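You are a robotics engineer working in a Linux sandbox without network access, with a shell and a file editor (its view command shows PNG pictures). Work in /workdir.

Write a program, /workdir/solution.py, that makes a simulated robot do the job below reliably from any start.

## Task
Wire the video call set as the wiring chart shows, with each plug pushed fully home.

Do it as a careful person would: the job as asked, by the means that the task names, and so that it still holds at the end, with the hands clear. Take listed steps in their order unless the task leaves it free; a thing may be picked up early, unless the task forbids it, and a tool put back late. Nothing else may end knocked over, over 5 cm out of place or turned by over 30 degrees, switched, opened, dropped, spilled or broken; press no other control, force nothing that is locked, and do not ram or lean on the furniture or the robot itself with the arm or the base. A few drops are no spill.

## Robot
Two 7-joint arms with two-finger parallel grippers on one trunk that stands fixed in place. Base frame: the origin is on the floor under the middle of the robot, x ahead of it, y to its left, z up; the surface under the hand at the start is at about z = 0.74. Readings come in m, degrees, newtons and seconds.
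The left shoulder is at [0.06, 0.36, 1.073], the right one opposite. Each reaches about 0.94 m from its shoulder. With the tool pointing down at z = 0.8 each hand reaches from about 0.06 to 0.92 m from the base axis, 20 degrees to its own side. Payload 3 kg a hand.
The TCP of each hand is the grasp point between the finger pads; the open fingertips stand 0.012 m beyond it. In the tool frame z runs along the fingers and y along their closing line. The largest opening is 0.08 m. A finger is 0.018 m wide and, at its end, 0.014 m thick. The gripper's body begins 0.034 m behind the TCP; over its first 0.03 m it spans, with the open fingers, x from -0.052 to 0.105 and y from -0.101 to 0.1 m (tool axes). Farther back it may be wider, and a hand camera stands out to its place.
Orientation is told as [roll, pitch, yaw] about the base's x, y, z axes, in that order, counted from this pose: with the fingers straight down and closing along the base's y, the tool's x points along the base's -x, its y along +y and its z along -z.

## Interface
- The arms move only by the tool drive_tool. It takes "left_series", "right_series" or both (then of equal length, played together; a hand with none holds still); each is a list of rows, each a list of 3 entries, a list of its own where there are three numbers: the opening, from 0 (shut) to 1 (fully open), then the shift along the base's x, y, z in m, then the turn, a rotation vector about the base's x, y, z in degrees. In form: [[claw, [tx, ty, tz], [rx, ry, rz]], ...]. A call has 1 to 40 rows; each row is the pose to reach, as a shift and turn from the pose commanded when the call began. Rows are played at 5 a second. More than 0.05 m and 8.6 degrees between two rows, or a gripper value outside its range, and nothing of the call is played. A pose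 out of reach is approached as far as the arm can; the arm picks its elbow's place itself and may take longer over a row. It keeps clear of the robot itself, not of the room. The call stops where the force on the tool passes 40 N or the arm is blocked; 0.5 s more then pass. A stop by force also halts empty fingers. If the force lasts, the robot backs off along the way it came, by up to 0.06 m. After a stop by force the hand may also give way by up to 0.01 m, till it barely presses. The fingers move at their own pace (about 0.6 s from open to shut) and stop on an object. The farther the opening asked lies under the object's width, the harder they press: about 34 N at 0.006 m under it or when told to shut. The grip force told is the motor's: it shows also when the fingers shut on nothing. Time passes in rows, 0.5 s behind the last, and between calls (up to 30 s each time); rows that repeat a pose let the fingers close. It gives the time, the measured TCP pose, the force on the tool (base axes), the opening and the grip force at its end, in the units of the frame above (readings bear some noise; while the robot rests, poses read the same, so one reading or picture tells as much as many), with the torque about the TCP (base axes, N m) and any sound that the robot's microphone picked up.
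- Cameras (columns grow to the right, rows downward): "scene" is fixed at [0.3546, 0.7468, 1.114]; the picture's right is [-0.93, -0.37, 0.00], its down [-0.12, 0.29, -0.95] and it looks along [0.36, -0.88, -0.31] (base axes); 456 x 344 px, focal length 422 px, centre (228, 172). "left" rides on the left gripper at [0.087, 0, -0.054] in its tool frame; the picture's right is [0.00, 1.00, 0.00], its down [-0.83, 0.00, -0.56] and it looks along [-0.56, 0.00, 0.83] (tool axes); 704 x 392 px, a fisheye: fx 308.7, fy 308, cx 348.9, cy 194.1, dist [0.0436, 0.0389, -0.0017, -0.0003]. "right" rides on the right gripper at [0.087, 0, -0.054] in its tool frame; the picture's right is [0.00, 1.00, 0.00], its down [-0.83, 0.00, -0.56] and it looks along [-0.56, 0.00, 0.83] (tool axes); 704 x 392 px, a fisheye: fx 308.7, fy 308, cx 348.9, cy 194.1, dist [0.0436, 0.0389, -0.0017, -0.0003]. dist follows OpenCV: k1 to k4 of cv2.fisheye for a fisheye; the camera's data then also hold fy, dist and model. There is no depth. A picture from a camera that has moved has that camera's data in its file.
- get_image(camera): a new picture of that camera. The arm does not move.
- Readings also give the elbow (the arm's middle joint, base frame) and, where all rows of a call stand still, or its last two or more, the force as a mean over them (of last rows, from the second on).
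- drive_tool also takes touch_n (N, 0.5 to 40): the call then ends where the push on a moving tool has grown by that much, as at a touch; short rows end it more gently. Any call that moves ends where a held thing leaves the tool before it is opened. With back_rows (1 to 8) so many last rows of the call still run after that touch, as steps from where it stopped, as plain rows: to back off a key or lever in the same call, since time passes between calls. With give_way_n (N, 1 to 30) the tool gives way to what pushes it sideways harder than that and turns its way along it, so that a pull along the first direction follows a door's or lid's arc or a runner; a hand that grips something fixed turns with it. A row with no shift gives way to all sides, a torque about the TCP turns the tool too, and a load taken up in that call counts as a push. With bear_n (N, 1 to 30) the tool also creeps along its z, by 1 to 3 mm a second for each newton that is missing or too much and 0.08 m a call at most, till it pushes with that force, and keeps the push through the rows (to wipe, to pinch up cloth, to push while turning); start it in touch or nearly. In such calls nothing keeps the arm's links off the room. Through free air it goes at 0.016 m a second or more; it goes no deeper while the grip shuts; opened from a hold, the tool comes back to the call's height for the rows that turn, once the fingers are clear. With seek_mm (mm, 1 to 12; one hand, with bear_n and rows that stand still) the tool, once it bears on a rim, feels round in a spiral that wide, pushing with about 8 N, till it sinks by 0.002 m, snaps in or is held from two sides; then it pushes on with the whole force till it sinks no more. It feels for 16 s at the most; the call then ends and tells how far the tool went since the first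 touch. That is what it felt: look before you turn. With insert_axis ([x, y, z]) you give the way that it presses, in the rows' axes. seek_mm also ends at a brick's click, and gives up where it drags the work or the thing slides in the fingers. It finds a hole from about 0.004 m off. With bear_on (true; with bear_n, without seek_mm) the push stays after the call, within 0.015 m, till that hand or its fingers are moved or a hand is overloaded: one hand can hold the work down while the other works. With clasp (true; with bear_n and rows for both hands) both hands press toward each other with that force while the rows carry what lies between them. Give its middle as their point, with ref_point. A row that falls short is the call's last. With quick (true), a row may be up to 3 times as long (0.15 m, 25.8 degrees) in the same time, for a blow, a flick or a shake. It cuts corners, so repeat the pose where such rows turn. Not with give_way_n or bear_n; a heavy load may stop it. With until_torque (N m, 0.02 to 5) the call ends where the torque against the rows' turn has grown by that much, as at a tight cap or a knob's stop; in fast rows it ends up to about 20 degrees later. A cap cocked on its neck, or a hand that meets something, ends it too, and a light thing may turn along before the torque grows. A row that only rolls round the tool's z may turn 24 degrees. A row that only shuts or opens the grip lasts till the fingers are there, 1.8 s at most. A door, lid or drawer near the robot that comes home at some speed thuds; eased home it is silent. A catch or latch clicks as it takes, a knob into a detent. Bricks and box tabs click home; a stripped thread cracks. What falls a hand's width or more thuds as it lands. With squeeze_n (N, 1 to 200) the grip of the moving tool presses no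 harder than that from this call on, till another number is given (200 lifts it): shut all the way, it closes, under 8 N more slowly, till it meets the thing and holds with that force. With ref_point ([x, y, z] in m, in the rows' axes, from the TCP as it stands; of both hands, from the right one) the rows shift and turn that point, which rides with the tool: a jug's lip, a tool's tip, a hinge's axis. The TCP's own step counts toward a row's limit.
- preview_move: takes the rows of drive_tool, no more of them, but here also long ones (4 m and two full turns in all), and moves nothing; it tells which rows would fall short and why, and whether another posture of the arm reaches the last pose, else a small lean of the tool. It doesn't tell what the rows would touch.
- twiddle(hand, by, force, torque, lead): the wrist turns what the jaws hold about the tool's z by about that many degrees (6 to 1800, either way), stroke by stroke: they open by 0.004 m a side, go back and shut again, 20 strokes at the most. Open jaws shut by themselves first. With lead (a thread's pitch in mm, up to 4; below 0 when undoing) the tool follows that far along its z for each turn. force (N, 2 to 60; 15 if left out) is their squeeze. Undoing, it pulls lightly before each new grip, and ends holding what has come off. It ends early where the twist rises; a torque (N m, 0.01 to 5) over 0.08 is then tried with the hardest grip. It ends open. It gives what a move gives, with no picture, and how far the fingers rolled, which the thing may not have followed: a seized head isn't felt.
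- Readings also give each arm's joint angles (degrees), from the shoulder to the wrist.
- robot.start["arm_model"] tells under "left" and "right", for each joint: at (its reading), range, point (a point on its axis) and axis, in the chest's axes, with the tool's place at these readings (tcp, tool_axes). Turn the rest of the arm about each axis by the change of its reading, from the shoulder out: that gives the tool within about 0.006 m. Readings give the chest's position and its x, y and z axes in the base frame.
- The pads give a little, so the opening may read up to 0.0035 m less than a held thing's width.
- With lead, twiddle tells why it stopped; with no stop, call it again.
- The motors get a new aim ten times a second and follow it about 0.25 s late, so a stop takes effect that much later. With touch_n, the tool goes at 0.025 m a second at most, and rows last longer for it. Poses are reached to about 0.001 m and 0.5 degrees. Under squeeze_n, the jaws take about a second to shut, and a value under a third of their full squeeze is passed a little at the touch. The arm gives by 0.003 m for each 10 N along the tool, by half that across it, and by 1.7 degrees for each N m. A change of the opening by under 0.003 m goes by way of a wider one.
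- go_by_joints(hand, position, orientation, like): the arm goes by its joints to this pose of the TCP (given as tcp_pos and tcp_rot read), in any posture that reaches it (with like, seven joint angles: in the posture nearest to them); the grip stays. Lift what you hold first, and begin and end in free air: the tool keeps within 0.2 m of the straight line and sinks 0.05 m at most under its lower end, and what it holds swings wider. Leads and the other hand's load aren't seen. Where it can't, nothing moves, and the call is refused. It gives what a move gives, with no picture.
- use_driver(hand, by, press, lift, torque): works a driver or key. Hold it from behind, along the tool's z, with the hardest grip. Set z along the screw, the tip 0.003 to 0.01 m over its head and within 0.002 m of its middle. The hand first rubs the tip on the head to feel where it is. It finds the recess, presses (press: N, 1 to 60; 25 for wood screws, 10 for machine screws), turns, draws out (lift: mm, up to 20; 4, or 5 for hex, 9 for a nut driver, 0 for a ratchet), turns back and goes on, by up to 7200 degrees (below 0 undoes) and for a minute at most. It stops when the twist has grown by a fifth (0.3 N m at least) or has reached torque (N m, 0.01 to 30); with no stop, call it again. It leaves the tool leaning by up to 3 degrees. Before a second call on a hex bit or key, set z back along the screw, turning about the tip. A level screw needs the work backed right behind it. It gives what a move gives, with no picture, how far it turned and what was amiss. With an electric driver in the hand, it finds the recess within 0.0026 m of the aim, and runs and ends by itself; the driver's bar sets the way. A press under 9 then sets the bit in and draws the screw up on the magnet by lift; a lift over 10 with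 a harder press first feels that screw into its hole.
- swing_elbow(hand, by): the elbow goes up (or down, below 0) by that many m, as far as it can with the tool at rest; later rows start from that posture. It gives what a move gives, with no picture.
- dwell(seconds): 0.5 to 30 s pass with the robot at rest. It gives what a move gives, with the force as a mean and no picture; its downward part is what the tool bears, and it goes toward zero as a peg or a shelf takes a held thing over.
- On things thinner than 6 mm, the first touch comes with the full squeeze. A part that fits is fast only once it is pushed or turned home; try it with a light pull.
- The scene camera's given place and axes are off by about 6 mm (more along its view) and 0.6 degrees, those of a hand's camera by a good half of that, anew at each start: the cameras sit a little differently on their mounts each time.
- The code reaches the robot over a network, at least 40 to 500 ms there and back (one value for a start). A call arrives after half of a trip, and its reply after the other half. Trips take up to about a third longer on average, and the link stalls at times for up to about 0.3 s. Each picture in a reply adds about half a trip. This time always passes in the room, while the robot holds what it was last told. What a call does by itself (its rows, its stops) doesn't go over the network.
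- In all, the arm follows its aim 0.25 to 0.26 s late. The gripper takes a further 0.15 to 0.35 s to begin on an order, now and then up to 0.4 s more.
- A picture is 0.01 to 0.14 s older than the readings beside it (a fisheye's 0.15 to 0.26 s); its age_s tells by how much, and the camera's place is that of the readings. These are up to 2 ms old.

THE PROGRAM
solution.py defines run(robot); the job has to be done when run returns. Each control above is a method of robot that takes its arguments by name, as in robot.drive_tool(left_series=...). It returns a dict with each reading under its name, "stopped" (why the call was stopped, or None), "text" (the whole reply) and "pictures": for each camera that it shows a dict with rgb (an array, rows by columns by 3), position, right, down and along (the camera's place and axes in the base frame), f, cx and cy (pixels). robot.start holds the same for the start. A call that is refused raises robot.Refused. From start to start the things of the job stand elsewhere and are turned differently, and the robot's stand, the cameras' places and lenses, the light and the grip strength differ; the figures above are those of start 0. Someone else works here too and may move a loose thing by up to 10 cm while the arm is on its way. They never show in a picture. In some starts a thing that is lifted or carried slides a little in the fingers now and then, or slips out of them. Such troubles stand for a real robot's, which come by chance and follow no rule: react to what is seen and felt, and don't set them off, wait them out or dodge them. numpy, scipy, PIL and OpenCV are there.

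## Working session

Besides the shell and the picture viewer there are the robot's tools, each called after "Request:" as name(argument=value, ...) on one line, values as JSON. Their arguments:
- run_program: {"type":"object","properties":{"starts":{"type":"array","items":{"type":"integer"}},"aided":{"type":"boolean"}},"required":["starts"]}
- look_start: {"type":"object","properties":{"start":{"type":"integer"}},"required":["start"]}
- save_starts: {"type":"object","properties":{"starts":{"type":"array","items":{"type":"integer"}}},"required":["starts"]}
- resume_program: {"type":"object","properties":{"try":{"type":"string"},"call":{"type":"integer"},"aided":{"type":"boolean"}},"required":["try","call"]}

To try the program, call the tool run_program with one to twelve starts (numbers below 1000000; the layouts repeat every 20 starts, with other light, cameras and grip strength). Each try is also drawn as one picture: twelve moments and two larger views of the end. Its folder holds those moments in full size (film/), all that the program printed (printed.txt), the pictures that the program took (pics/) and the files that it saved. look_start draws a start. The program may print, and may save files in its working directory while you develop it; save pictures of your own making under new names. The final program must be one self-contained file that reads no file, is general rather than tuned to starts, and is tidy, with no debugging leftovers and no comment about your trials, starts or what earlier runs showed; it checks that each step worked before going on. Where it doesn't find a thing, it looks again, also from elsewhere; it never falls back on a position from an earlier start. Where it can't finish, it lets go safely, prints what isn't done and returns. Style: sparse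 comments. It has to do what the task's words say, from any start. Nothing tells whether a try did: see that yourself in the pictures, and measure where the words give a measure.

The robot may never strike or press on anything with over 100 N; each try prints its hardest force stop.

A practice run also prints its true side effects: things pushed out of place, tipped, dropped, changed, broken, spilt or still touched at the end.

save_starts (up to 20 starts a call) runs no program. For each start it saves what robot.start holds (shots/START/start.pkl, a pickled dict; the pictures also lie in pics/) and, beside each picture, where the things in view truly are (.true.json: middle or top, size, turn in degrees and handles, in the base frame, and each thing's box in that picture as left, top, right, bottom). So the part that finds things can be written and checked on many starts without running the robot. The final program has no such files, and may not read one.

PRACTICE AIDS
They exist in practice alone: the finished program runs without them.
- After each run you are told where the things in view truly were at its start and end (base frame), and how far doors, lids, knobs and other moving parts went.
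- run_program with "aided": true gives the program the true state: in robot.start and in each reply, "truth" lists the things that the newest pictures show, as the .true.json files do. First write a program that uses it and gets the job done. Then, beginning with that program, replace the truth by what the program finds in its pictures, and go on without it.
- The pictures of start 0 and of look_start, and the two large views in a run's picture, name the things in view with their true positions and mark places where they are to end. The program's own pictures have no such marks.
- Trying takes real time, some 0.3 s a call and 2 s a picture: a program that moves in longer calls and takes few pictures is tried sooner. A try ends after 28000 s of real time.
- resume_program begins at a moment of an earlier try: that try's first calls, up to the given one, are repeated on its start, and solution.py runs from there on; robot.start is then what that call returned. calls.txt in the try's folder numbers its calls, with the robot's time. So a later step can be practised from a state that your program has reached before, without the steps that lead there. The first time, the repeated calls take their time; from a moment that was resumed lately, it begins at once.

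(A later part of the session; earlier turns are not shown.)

View /workdir/v/all0.png

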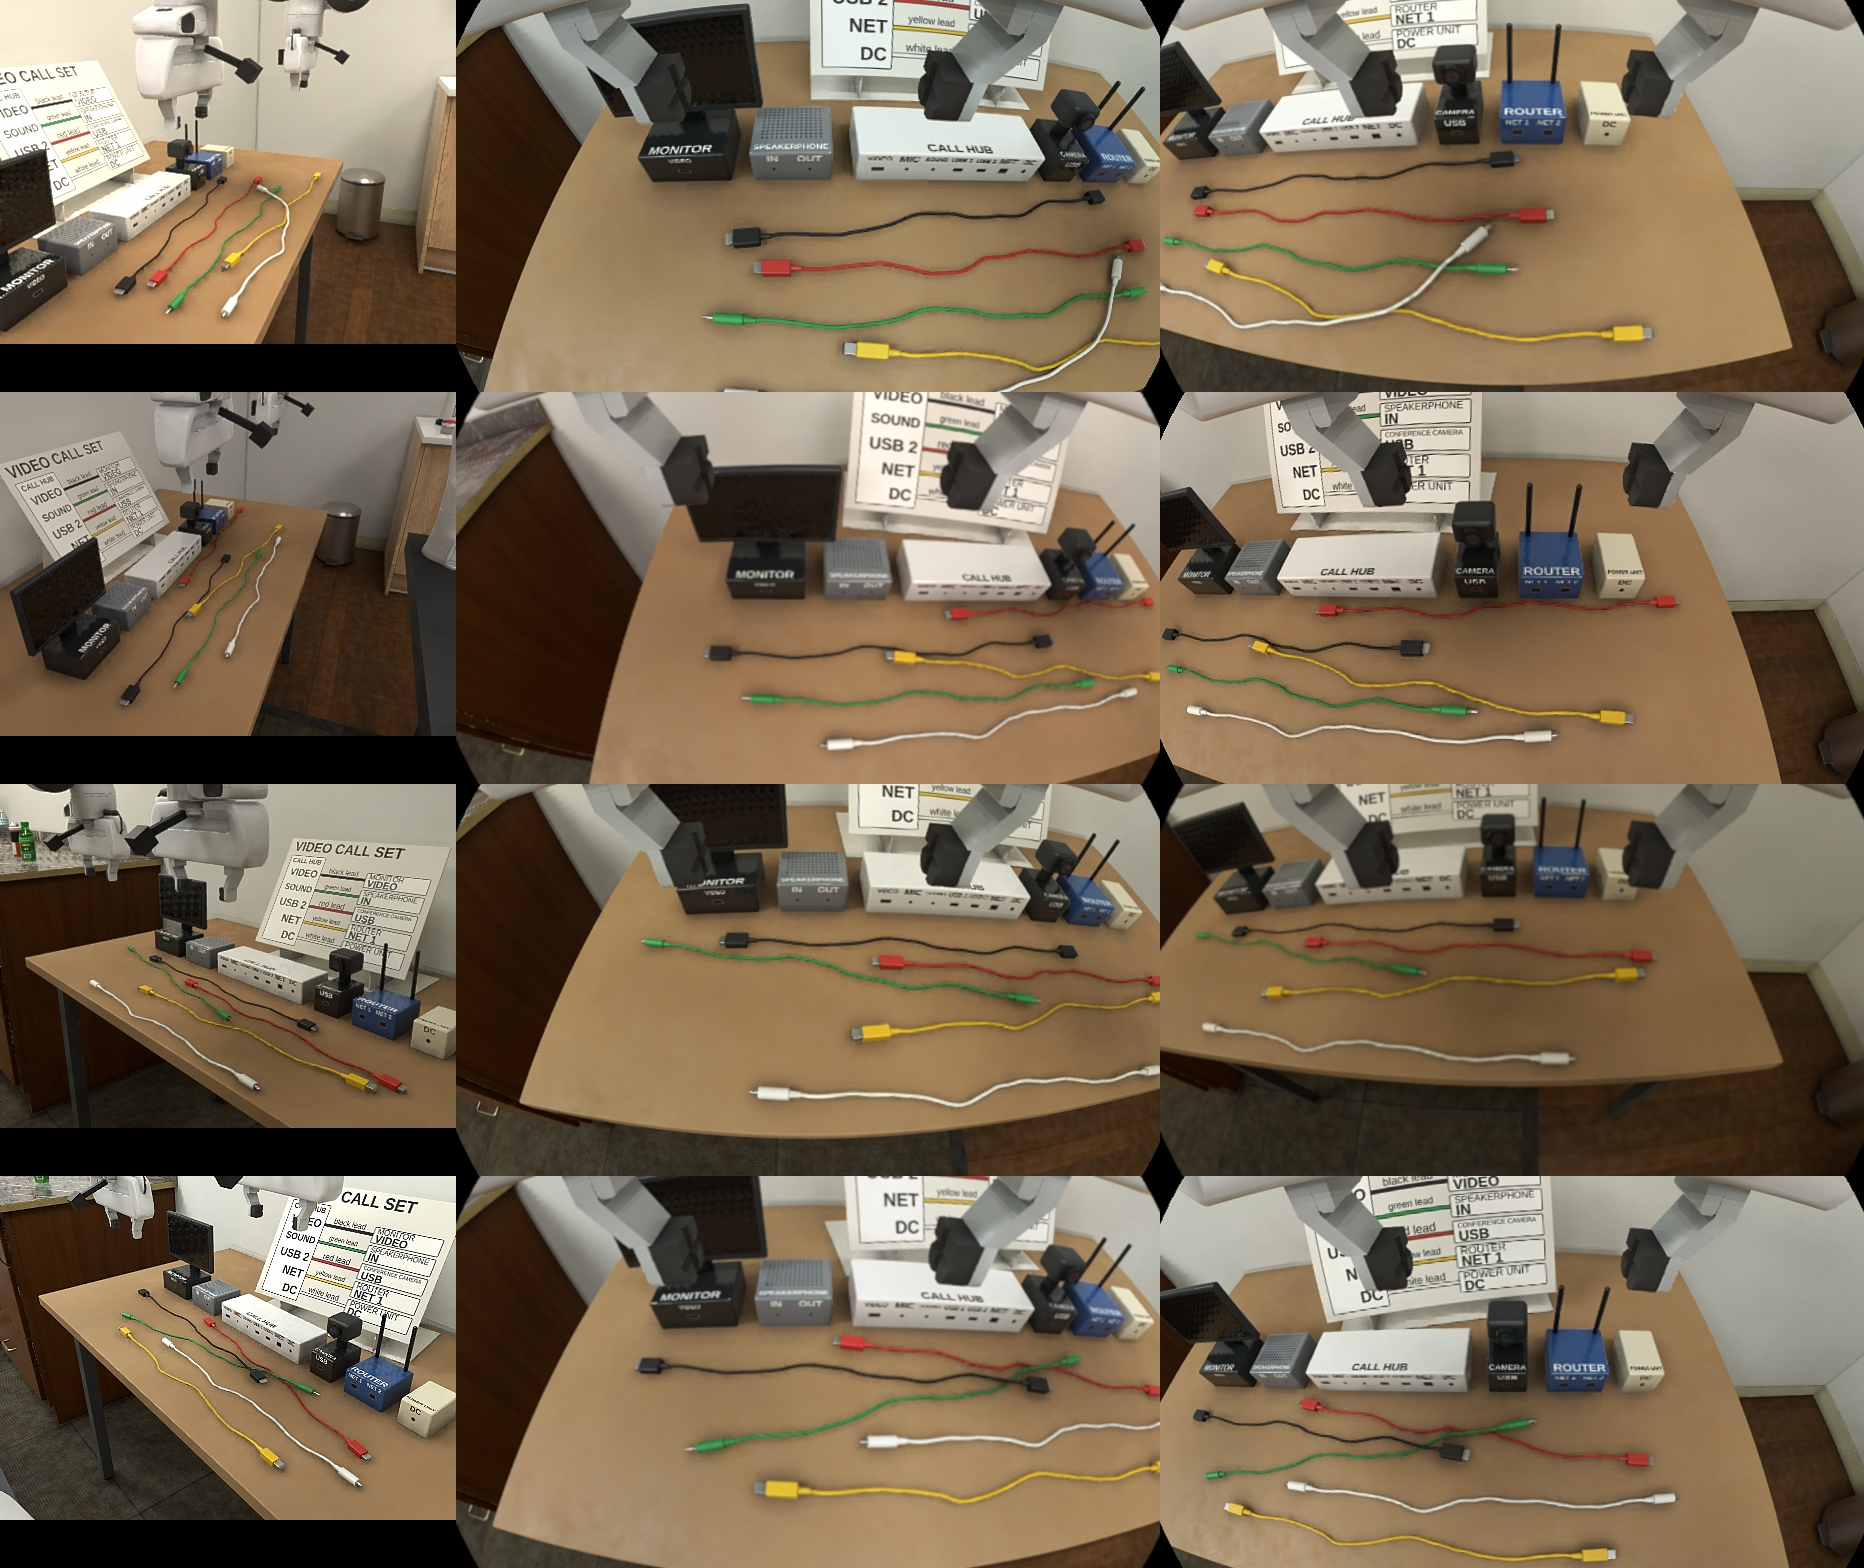

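View /workdir/v/all1.png

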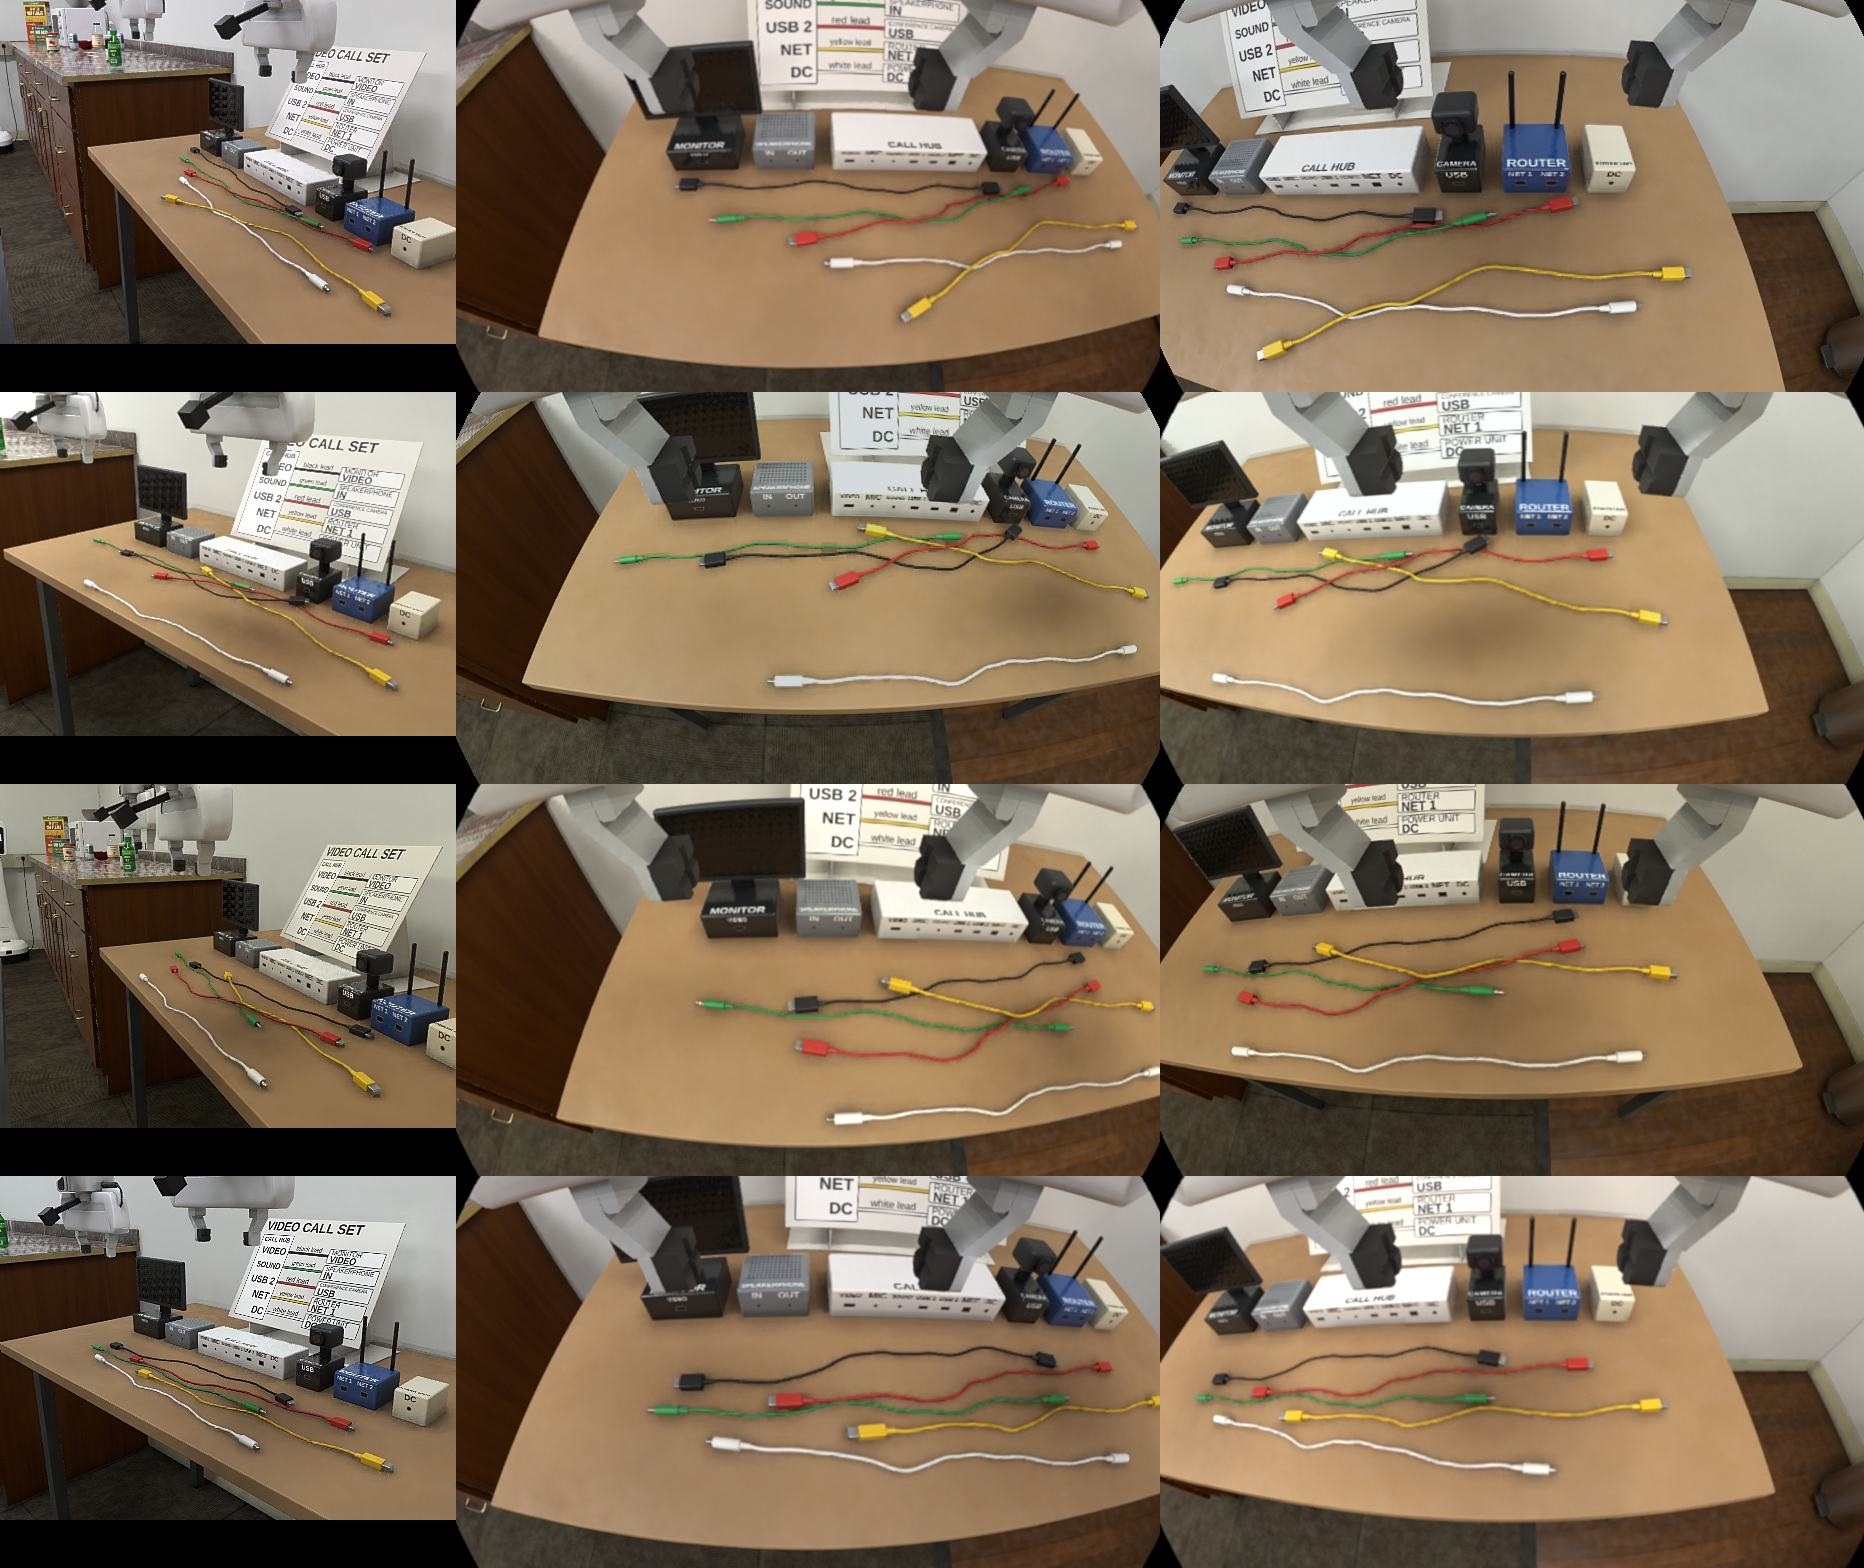

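View /workdir/v/all2.png

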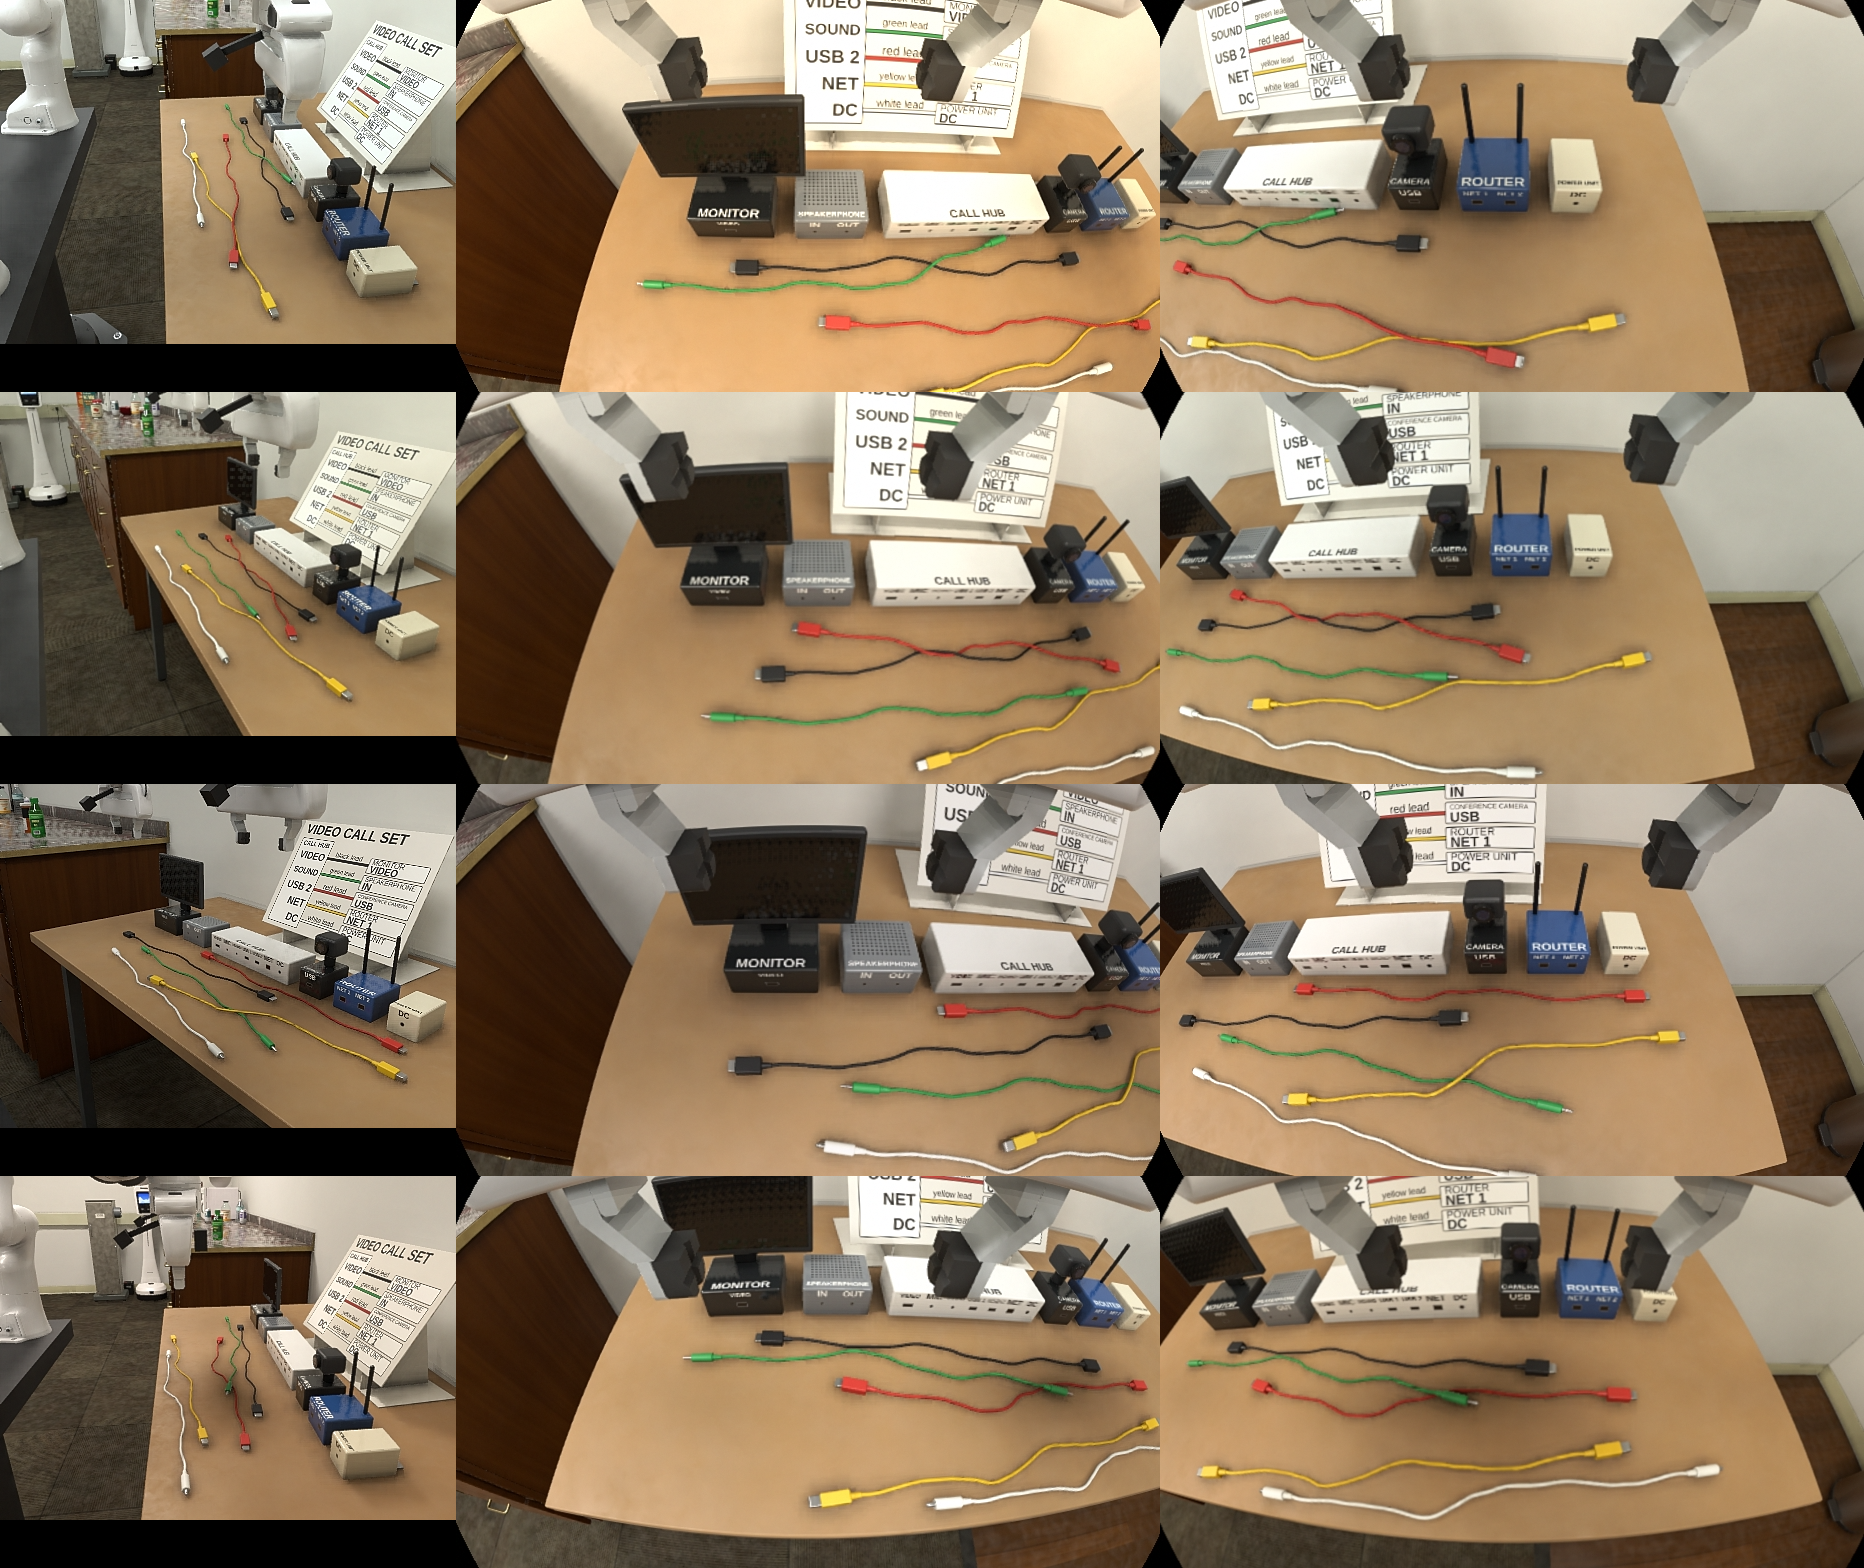

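View /workdir/v/all3.png

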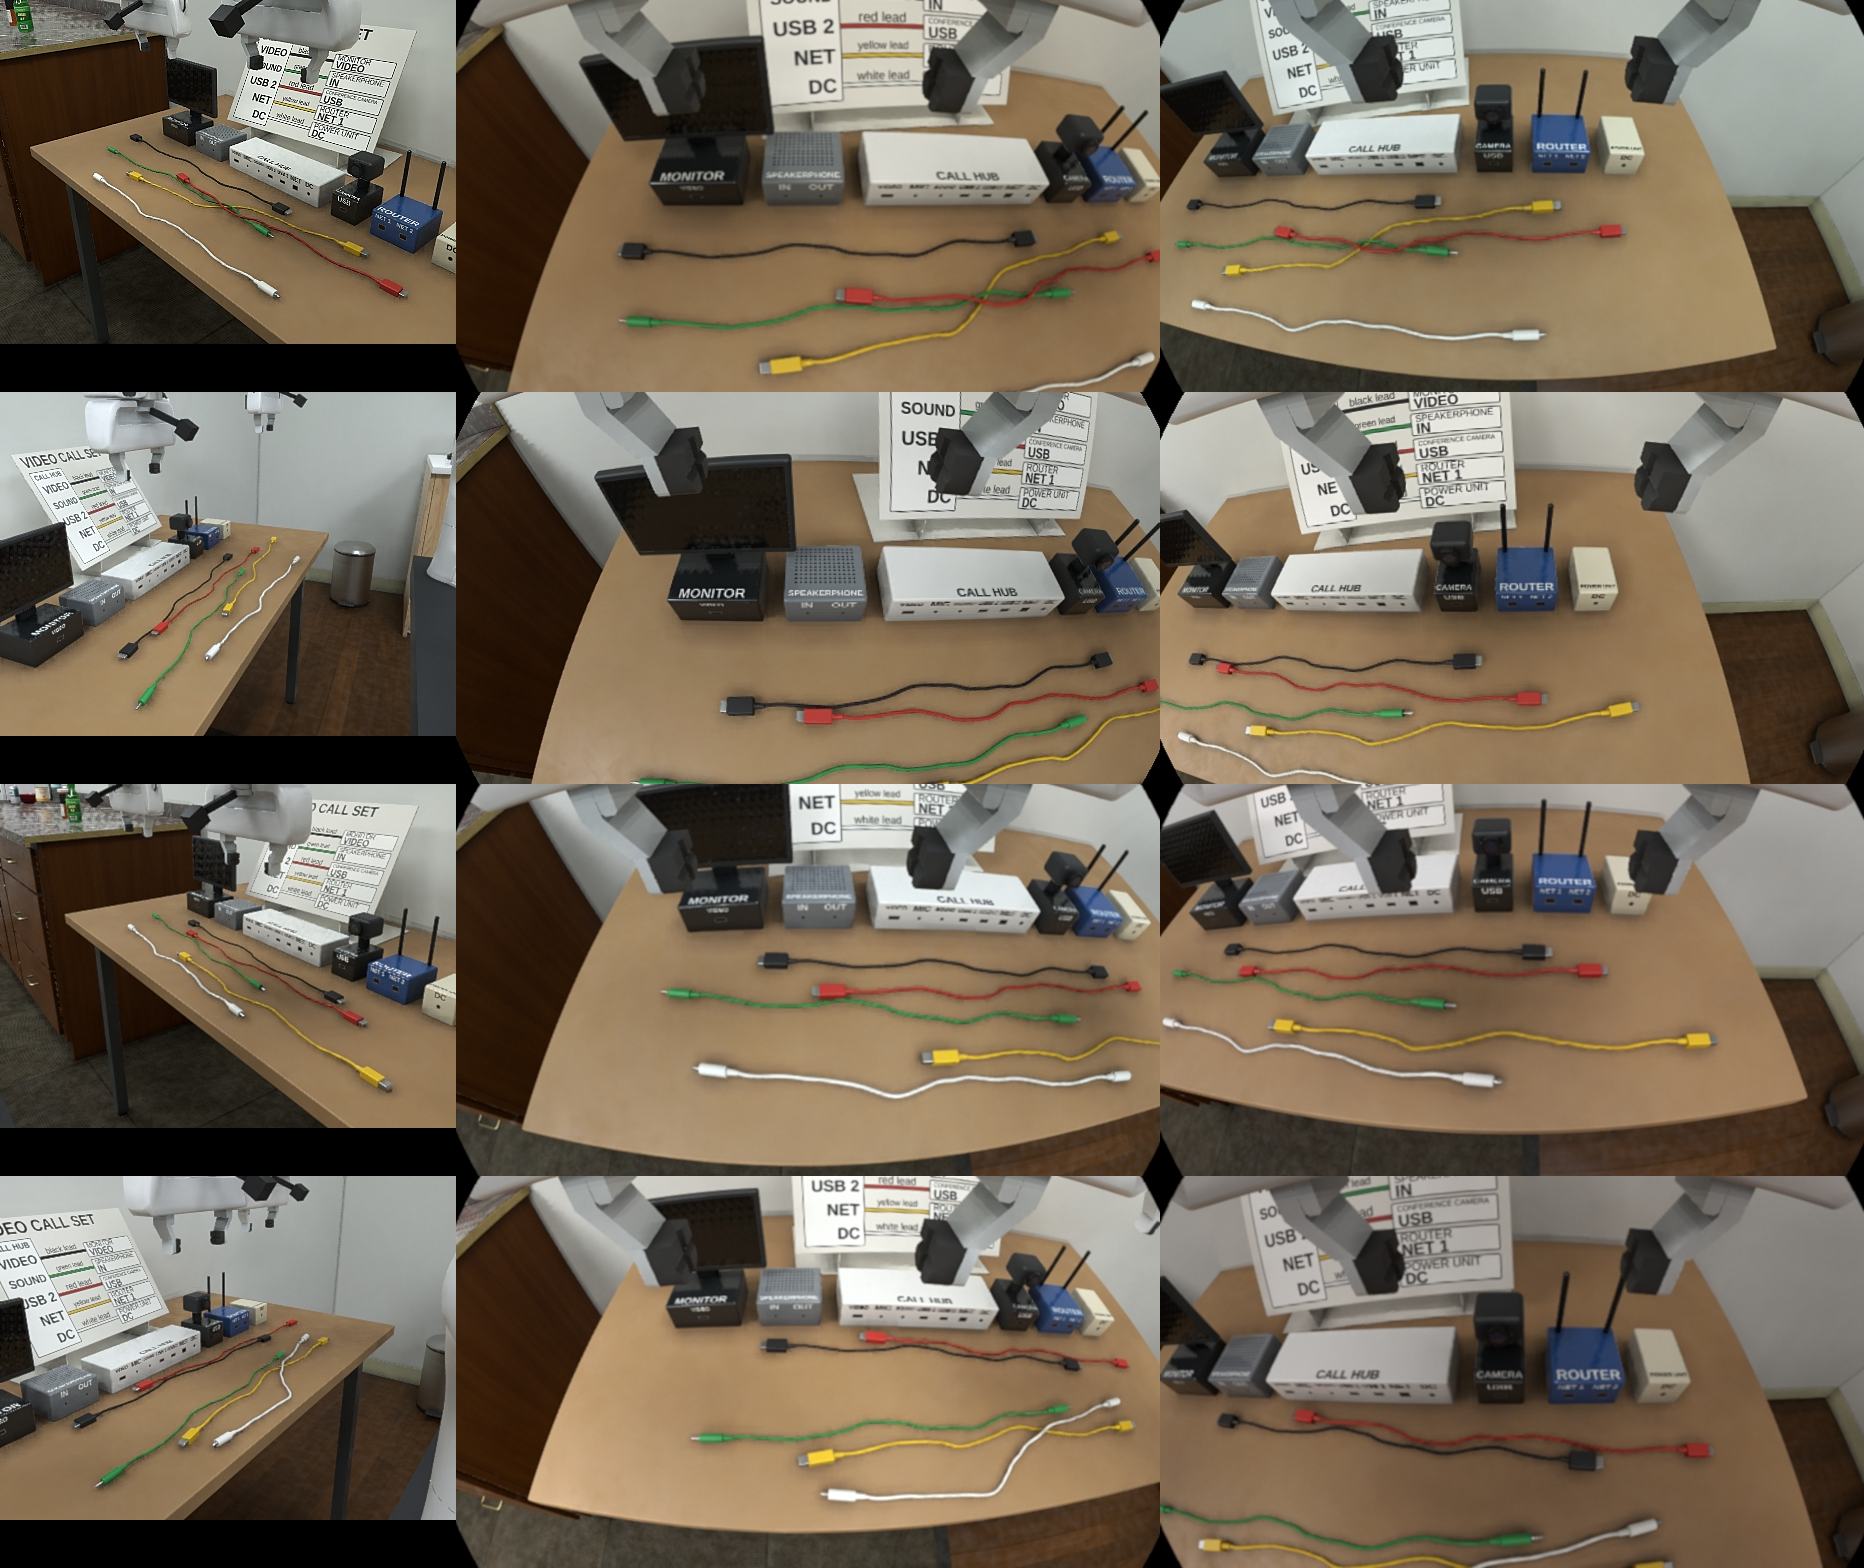

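View /workdir/v/all4.png

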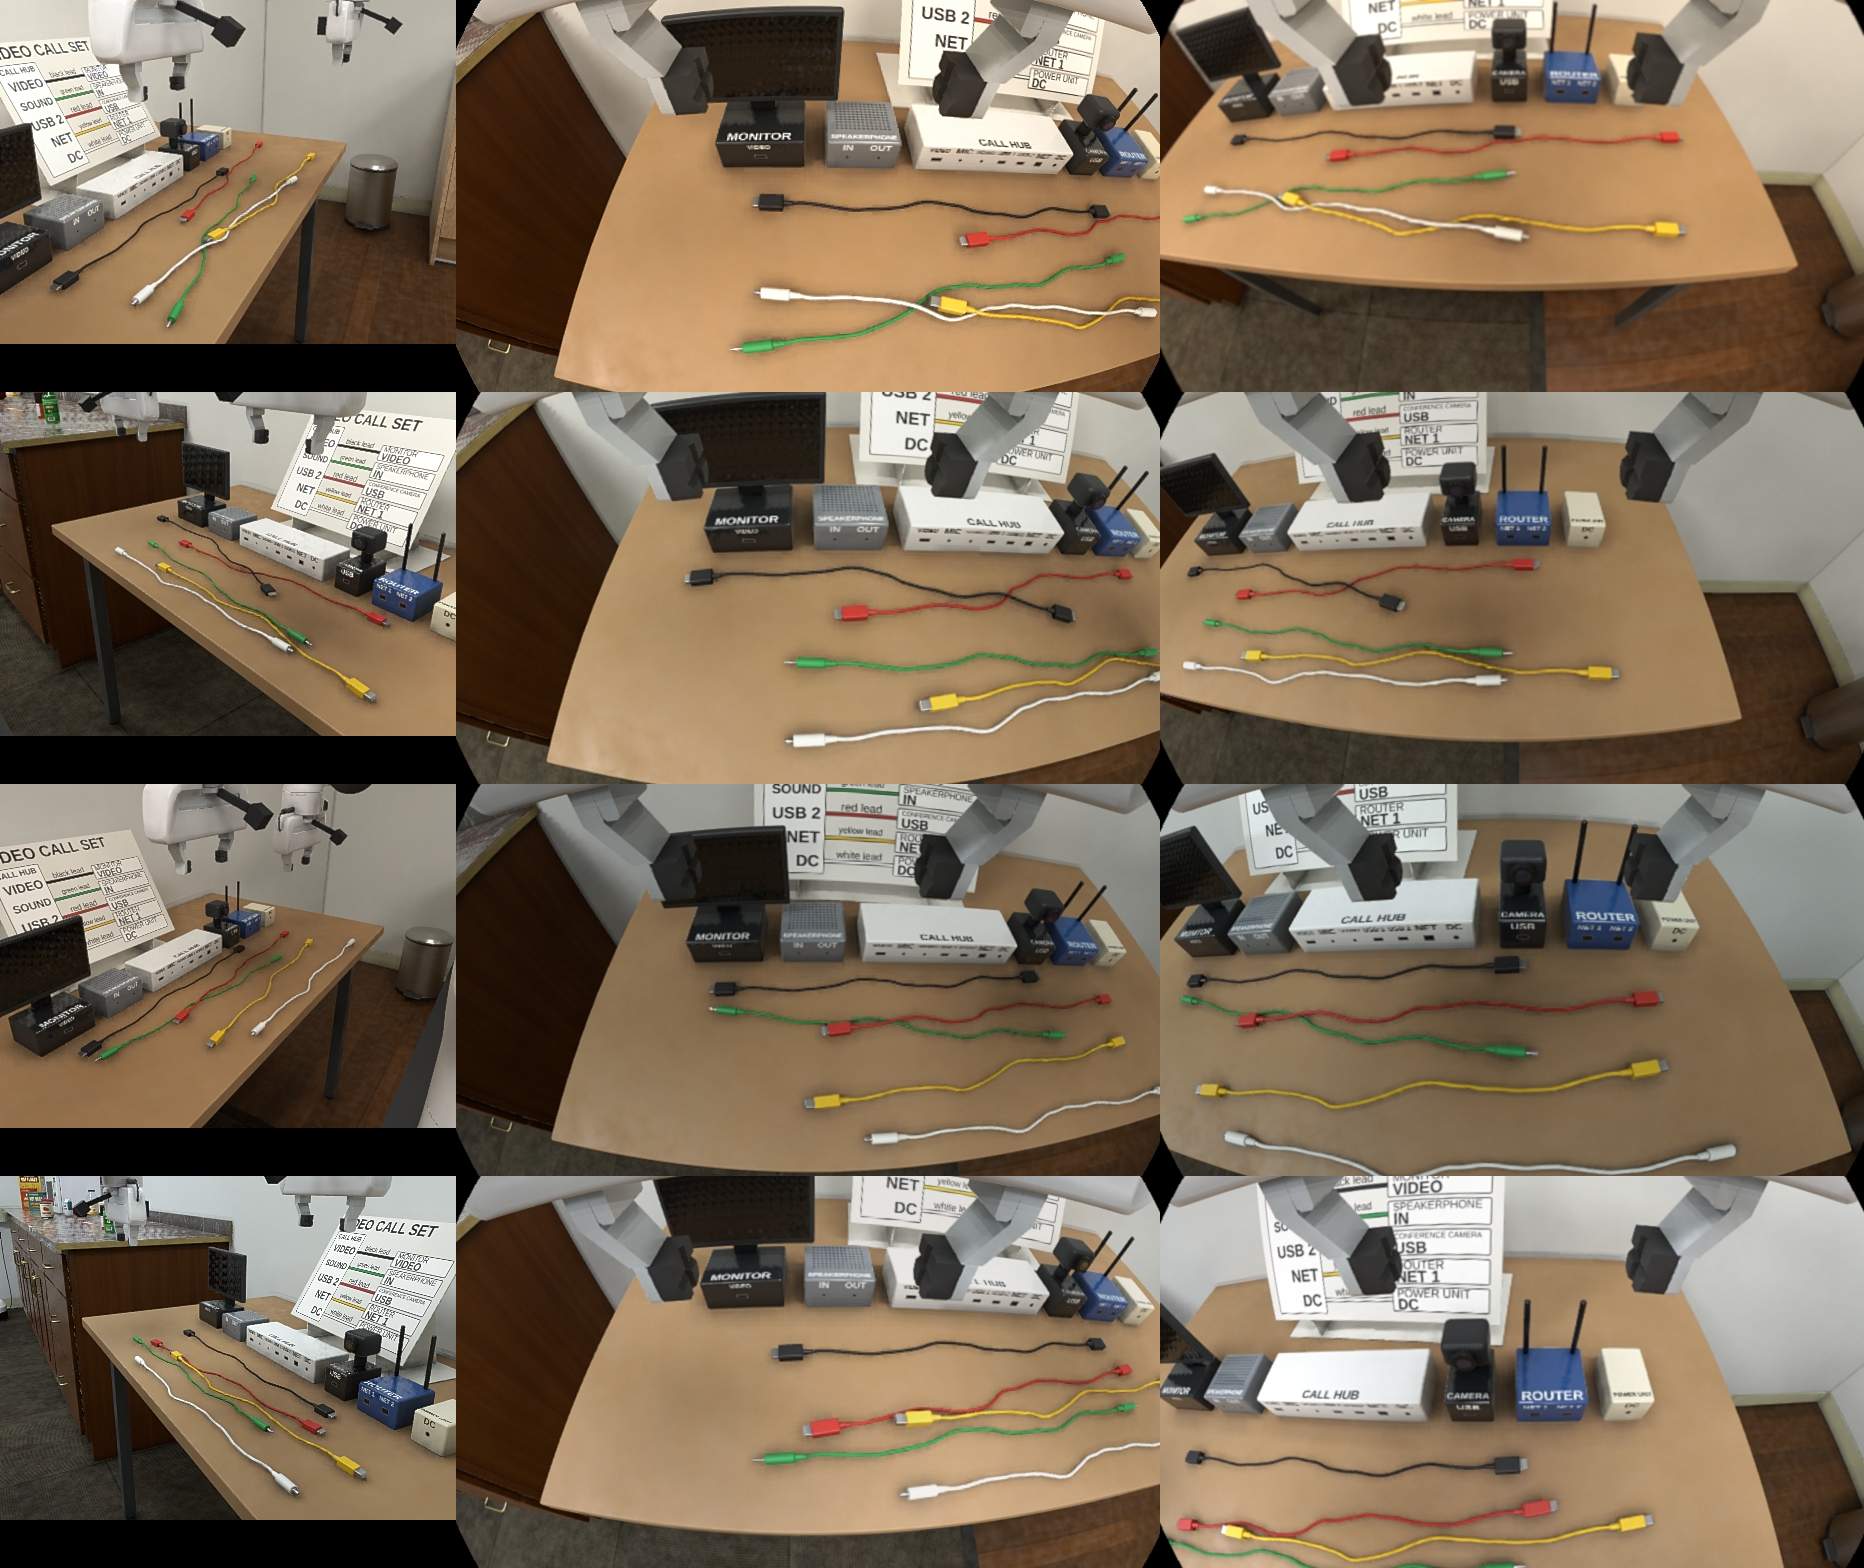

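```bash
cd /workdir; python3 -c "
import json
for s in range(20):
    seen={}
    for c in ['scene','left','right']:
        for t in json.load(open(f'shots/{s}/pics/000_{c}.true.json'))['things']:
            if 'lead' not in t['name']:
                seen[(t['name'],tuple(t['centre']))]=t
    print(s,' | '.join(f\"{k[0][0]} {k[1][0]:.2f},{k[1][1]:.2f},{k[1][2]:.3f} {t['yaw']:.0f}/{t['tilt']}\" for k,t in sorted(seen.items())))
"
cat > solution.py <<'EOF'
import numpy as np, pickle, time
from scipy.spatial.transform import Rotation as Rot

R0 = np.diag([-1., 1., -1.])

class Arms:
    def __init__(s, robot):
        s.r = robot
        s.last = robot.start
        s.pos = {h: np.array(s.last[h + '_tcp_pos']) for h in ('left', 'right')}
        s.rot = {h: Rot.from_euler('xyz', s.last[h + '_tcp_rot'], degrees=True) for h in ('left', 'right')}
        s.claw = {'left': 1., 'right': 1.}
    def go(s, h, p, e, claw=None, **kw):
        R = Rot.from_euler('xyz', e, degrees=True)
        d = np.array(p) - s.pos[h]
        w = (R * s.rot[h].inv()).as_rotvec(degrees=True)
        if claw is not None: s.claw[h] = claw
        n = int(max(np.ceil(np.linalg.norm(d) / .04), np.ceil(np.linalg.norm(w) / 8), 1))
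        rows = [[s.claw[h], list(d * (i + 1) / n), list(w * (i + 1) / n)] for i in range(n)]
        rows += [rows[-1]] * 2
        t = time.time()
        s.last = s.r.drive_tool(**{h + '_series': rows}, **kw)
        s.pos[h] = np.array(p); s.rot[h] = R
        print('go', h, p, e, '->', s.last[h + '_tcp_pos'], s.last[h + '_tcp_rot'], s.last['stopped'], list(s.last['pictures']), round(time.time() - t, 1), s.last['time_s'], s.last[h + '_joint angles'])
        return s.last

def run(robot):
    a = Arms(robot)
    out = []
    def snap(h):
        t = time.time()
        r = robot.get_image(camera=h)
        print('snap', round(time.time() - t, 1), list(r.keys()))
        out.append((h, a.last, r))
    r = a.go('left', [.65, .3, .85], [0, -15, 0])
    print(r['text'])
    for y in (.3, .2, .1, 0):
        a.go('left', [.74, y, .80], [0, -20, 0]); snap('left')
    a.go('left', [.6, .35, 1.0], [0, 0, 0])
    a.go('right', [.65, -.4, .85], [0, -15, 0])
    for y in (-.4, -.3, -.2, -.1, 0):
        a.go('right', [.74, y, .80], [0, -20, 0]); snap('right')
    snap('scene')
    pickle.dump(out, open('out.pkl', 'wb'))
EOF
```

```text
0 b 0.71,0.27,0.746 6/90 | b 0.77,-0.25,0.746 -174/90 | g 0.61,-0.24,0.746 178/90 | g 0.62,0.29,0.746 -1/90 | r 0.68,0.24,0.746 0/90 | r 0.68,-0.28,0.746 -180/90 | w 0.54,0.27,0.746 -1/90 | w 0.64,-0.22,0.747 -132/87 | y 0.53,-0.38,0.746 177/90 | y 0.59,0.14,0.746 -8/90
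1 b 0.65,0.42,0.746 1/90 | b 0.66,-0.10,0.746 -179/90 | g 0.58,-0.17,0.746 179/90 | g 0.59,0.36,0.746 -1/90 | r 0.72,0.05,0.746 2/90 | r 0.74,-0.47,0.746 -178/90 | w 0.53,0.26,0.746 2/90 | w 0.55,-0.27,0.746 -178/90 | y 0.57,-0.36,0.746 172/90 | y 0.65,0.16,0.746 -8/90
2 b 0.73,-0.19,0.746 179/90 | b 0.74,0.33,0.746 -1/90 | g 0.64,-0.06,0.746 169/90 | g 0.74,0.46,0.746 -11/90 | r 0.67,-0.40,0.746 177/90 | r 0.70,0.12,0.746 -3/90 | w 0.51,-0.26,0.746 178/90 | w 0.53,0.27,0.746 -2/90 | y 0.60,0.15,0.746 4/90 | y 0.63,-0.37,0.746 -176/90
3 b 0.65,-0.01,0.746 171/89 | b 0.68,0.52,0.746 -2/90 | g 0.57,0.41,0.746 13/90 | g 0.69,-0.10,0.746 -168/89 | r 0.63,-0.27,0.746 171/90 | r 0.71,0.25,0.746 -9/90 | w 0.57,-0.30,0.746 180/90 | w 0.58,0.22,0.746 0/90 | y 0.51,-0.20,0.746 178/90 | y 0.53,0.33,0.746 -2/90
4 b 0.71,-0.14,0.746 180/90 | b 0.71,0.39,0.746 -1/90 | g 0.65,0.31,0.746 5/90 | g 0.70,-0.21,0.746 -162/89 | r 0.62,0.19,0.746 10/90 | r 0.72,-0.32,0.746 -167/90 | w 0.58,0.14,0.746 0/90 | w 0.58,-0.39,0.746 -180/90 | y 0.51,0.04,0.747 28/90 | y 0.62,-0.46,0.746 177/90
5 b 0.70,0.27,0.746 9/90 | b 0.77,-0.23,0.750 -144/92 | g 0.71,0.42,0.746 5/90 | g 0.75,-0.10,0.746 -175/90 | r 0.66,0.08,0.746 25/89 | r 0.75,-0.42,0.746 -174/90 | w 0.52,0.15,0.746 1/90 | w 0.53,-0.37,0.746 -179/90 | y 0.64,-0.48,0.746 167/90 | y 0.76,0.03,0.747 -17/90
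6 b 0.62,0.16,0.746 6/90 | b 0.71,-0.36,0.746 -168/90 | g 0.57,-0.24,0.746 176/90 | g 0.62,0.29,0.746 -5/90 | r 0.56,0.15,0.746 -10/90 | r 0.65,-0.36,0.746 -166/88 | w 0.47,0.11,0.746 1/90 | w 0.48,-0.41,0.746 -179/90 | y 0.60,-0.49,0.746 173/90 | y 0.65,0.02,0.748 -18/90
7 b 0.63,0.27,0.746 2/90 | b 0.67,-0.24,0.746 167/90 | g 0.59,0.30,0.746 1/90 | g 0.60,-0.23,0.746 -179/90 | r 0.60,0.15,0.746 2/89 | r 0.66,-0.37,0.746 -179/90 | w 0.50,-0.30,0.746 175/90 | w 0.55,0.22,0.746 -5/90 | y 0.56,0.06,0.746 2/90 | y 0.58,-0.47,0.746 -178/90
8 b 0.65,-0.23,0.746 -179/90 | b 0.65,0.29,0.746 2/90 | g 0.62,0.43,0.746 3/90 | g 0.69,-0.09,0.746 -163/90 | r 0.51,-0.35,0.746 168/90 | r 0.57,0.17,0.746 -5/90 | w 0.46,0.29,0.746 1/90 | w 0.46,-0.23,0.746 -179/90 | y 0.47,0.06,0.746 8/90 | y 0.55,-0.47,0.746 -172/90
9 b 0.64,0.28,0.746 3/90 | b 0.68,-0.23,0.746 -172/90 | g 0.58,0.35,0.746 1/90 | g 0.58,-0.18,0.746 -179/90 | r 0.62,-0.28,0.746 161/90 | r 0.71,0.24,0.746 -10/90 | w 0.47,-0.29,0.746 178/90 | w 0.48,0.24,0.746 -2/90 | y 0.52,0.08,0.746 9/90 | y 0.60,-0.44,0.746 -171/90
10 b 0.64,0.34,0.746 3/90 | b 0.67,-0.19,0.746 -177/90 | g 0.55,-0.32,0.746 165/90 | g 0.62,0.20,0.746 -7/90 | r 0.71,-0.45,0.746 179/90 | r 0.72,0.07,0.746 -1/90 | w 0.47,-0.28,0.746 171/90 | w 0.55,0.23,0.746 -9/90 | y 0.54,0.02,0.746 7/90 | y 0.64,-0.49,0.746 180/90
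11 b 0.70,-0.20,0.746 175/90 | b 0.75,0.32,0.746 -4/90 | g 0.66,-0.10,0.746 165/88 | g 0.71,0.41,0.746 1/90 | r 0.66,-0.31,0.746 175/90 | r 0.67,0.21,0.746 -13/90 | w 0.52,0.11,0.746 -1/90 | w 0.55,-0.41,0.746 -178/90 | y 0.53,0.24,0.746 8/90 | y 0.58,-0.28,0.746 -173/90
12 b 0.72,0.45,0.746 1/90 | b 0.74,-0.08,0.746 -179/90 | g 0.64,0.42,0.746 3/90 | g 0.66,-0.11,0.746 176/90 | r 0.67,0.16,0.746 -7/90 | r 0.69,-0.36,0.746 -177/90 | w 0.53,0.29,0.746 1/90 | w 0.54,-0.23,0.746 -179/90 | w 1.04,0.09,0.896 -83/0 | y 0.60,0.24,0.746 8/90 | y 0.73,-0.26,0.746 -176/90
13 b 0.63,0.27,0.746 3/90 | b 0.66,-0.25,0.746 -177/90 | g 0.54,0.37,0.746 5/90 | g 0.58,-0.16,0.746 -175/90 | r 0.61,-0.34,0.746 179/90 | r 0.62,0.18,0.746 -1/90 | w 0.47,-0.30,0.746 178/90 | w 0.49,0.22,0.746 -2/90 | y 0.53,0.06,0.746 6/90 | y 0.59,-0.46,0.746 -174/90
14 b 0.71,-0.29,0.746 178/90 | b 0.74,0.23,0.746 -2/90 | g 0.64,-0.17,0.746 174/90 | g 0.69,0.36,0.746 -6/90 | r 0.69,-0.36,0.746 180/90 | r 0.69,0.16,0.746 0/90 | w 0.54,-0.23,0.746 175/90 | w 0.58,0.29,0.746 -5/90 | y 0.58,-0.49,0.746 178/90 | y 0.59,0.04,0.746 -2/90
15 b 0.62,-0.18,0.746 172/90 | b 0.65,0.34,0.746 -2/90 | g 0.50,0.42,0.746 2/90 | g 0.53,-0.10,0.746 -175/90 | r 0.62,-0.33,0.746 173/90 | r 0.67,0.19,0.746 -5/90 | w 0.43,0.26,0.746 -5/90 | w 0.54,-0.24,0.746 -171/90 | w 0.94,0.12,0.896 -85/0 | y 0.48,0.28,0.746 10/90 | y 0.49,-0.24,0.746 180/90
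16 b 0.72,-0.23,0.746 178/90 | b 0.74,0.29,0.746 -2/90 | g 0.56,0.30,0.746 10/90 | g 0.64,-0.22,0.746 -171/90 | r 0.68,0.03,0.746 4/90 | r 0.72,-0.49,0.746 -176/90 | w 0.55,-0.24,0.747 169/89 | w 0.61,0.28,0.746 -3/90 | y 0.55,-0.44,0.746 174/90 | y 0.60,0.08,0.747 -16/90
17 b 0.68,-0.08,0.746 162/89 | b 0.75,0.43,0.746 6/90 | g 0.60,-0.24,0.746 177/90 | g 0.63,0.28,0.746 -3/90 | r 0.69,0.23,0.746 3/90 | r 0.75,-0.29,0.746 180/90 | w 0.54,0.28,0.746 2/90 | w 0.56,-0.24,0.746 -178/90 | y 0.57,-0.39,0.746 175/90 | y 0.57,0.14,0.746 4/90
18 b 0.64,0.41,0.746 3/90 | b 0.67,-0.11,0.746 -177/90 | g 0.55,-0.12,0.746 174/90 | g 0.61,0.40,0.746 -6/90 | r 0.58,0.24,0.746 7/89 | r 0.62,-0.28,0.746 -177/90 | w 0.43,0.19,0.746 0/90 | w 0.43,-0.34,0.746 -180/90 | y 0.47,0.26,0.746 6/90 | y 0.53,-0.27,0.746 -174/90
19 b 0.66,0.39,0.746 3/90 | b 0.69,-0.13,0.746 -177/90 | g 0.52,0.40,0.746 5/90 | g 0.56,-0.13,0.746 -175/90 | r 0.55,0.35,0.746 9/90 | r 0.63,-0.17,0.746 -172/90 | w 0.47,0.25,0.746 3/90 | w 0.50,-0.27,0.746 -177/90 | y 0.56,0.24,0.746 1/90 | y 0.60,-0.28,0.746 -176/90
```

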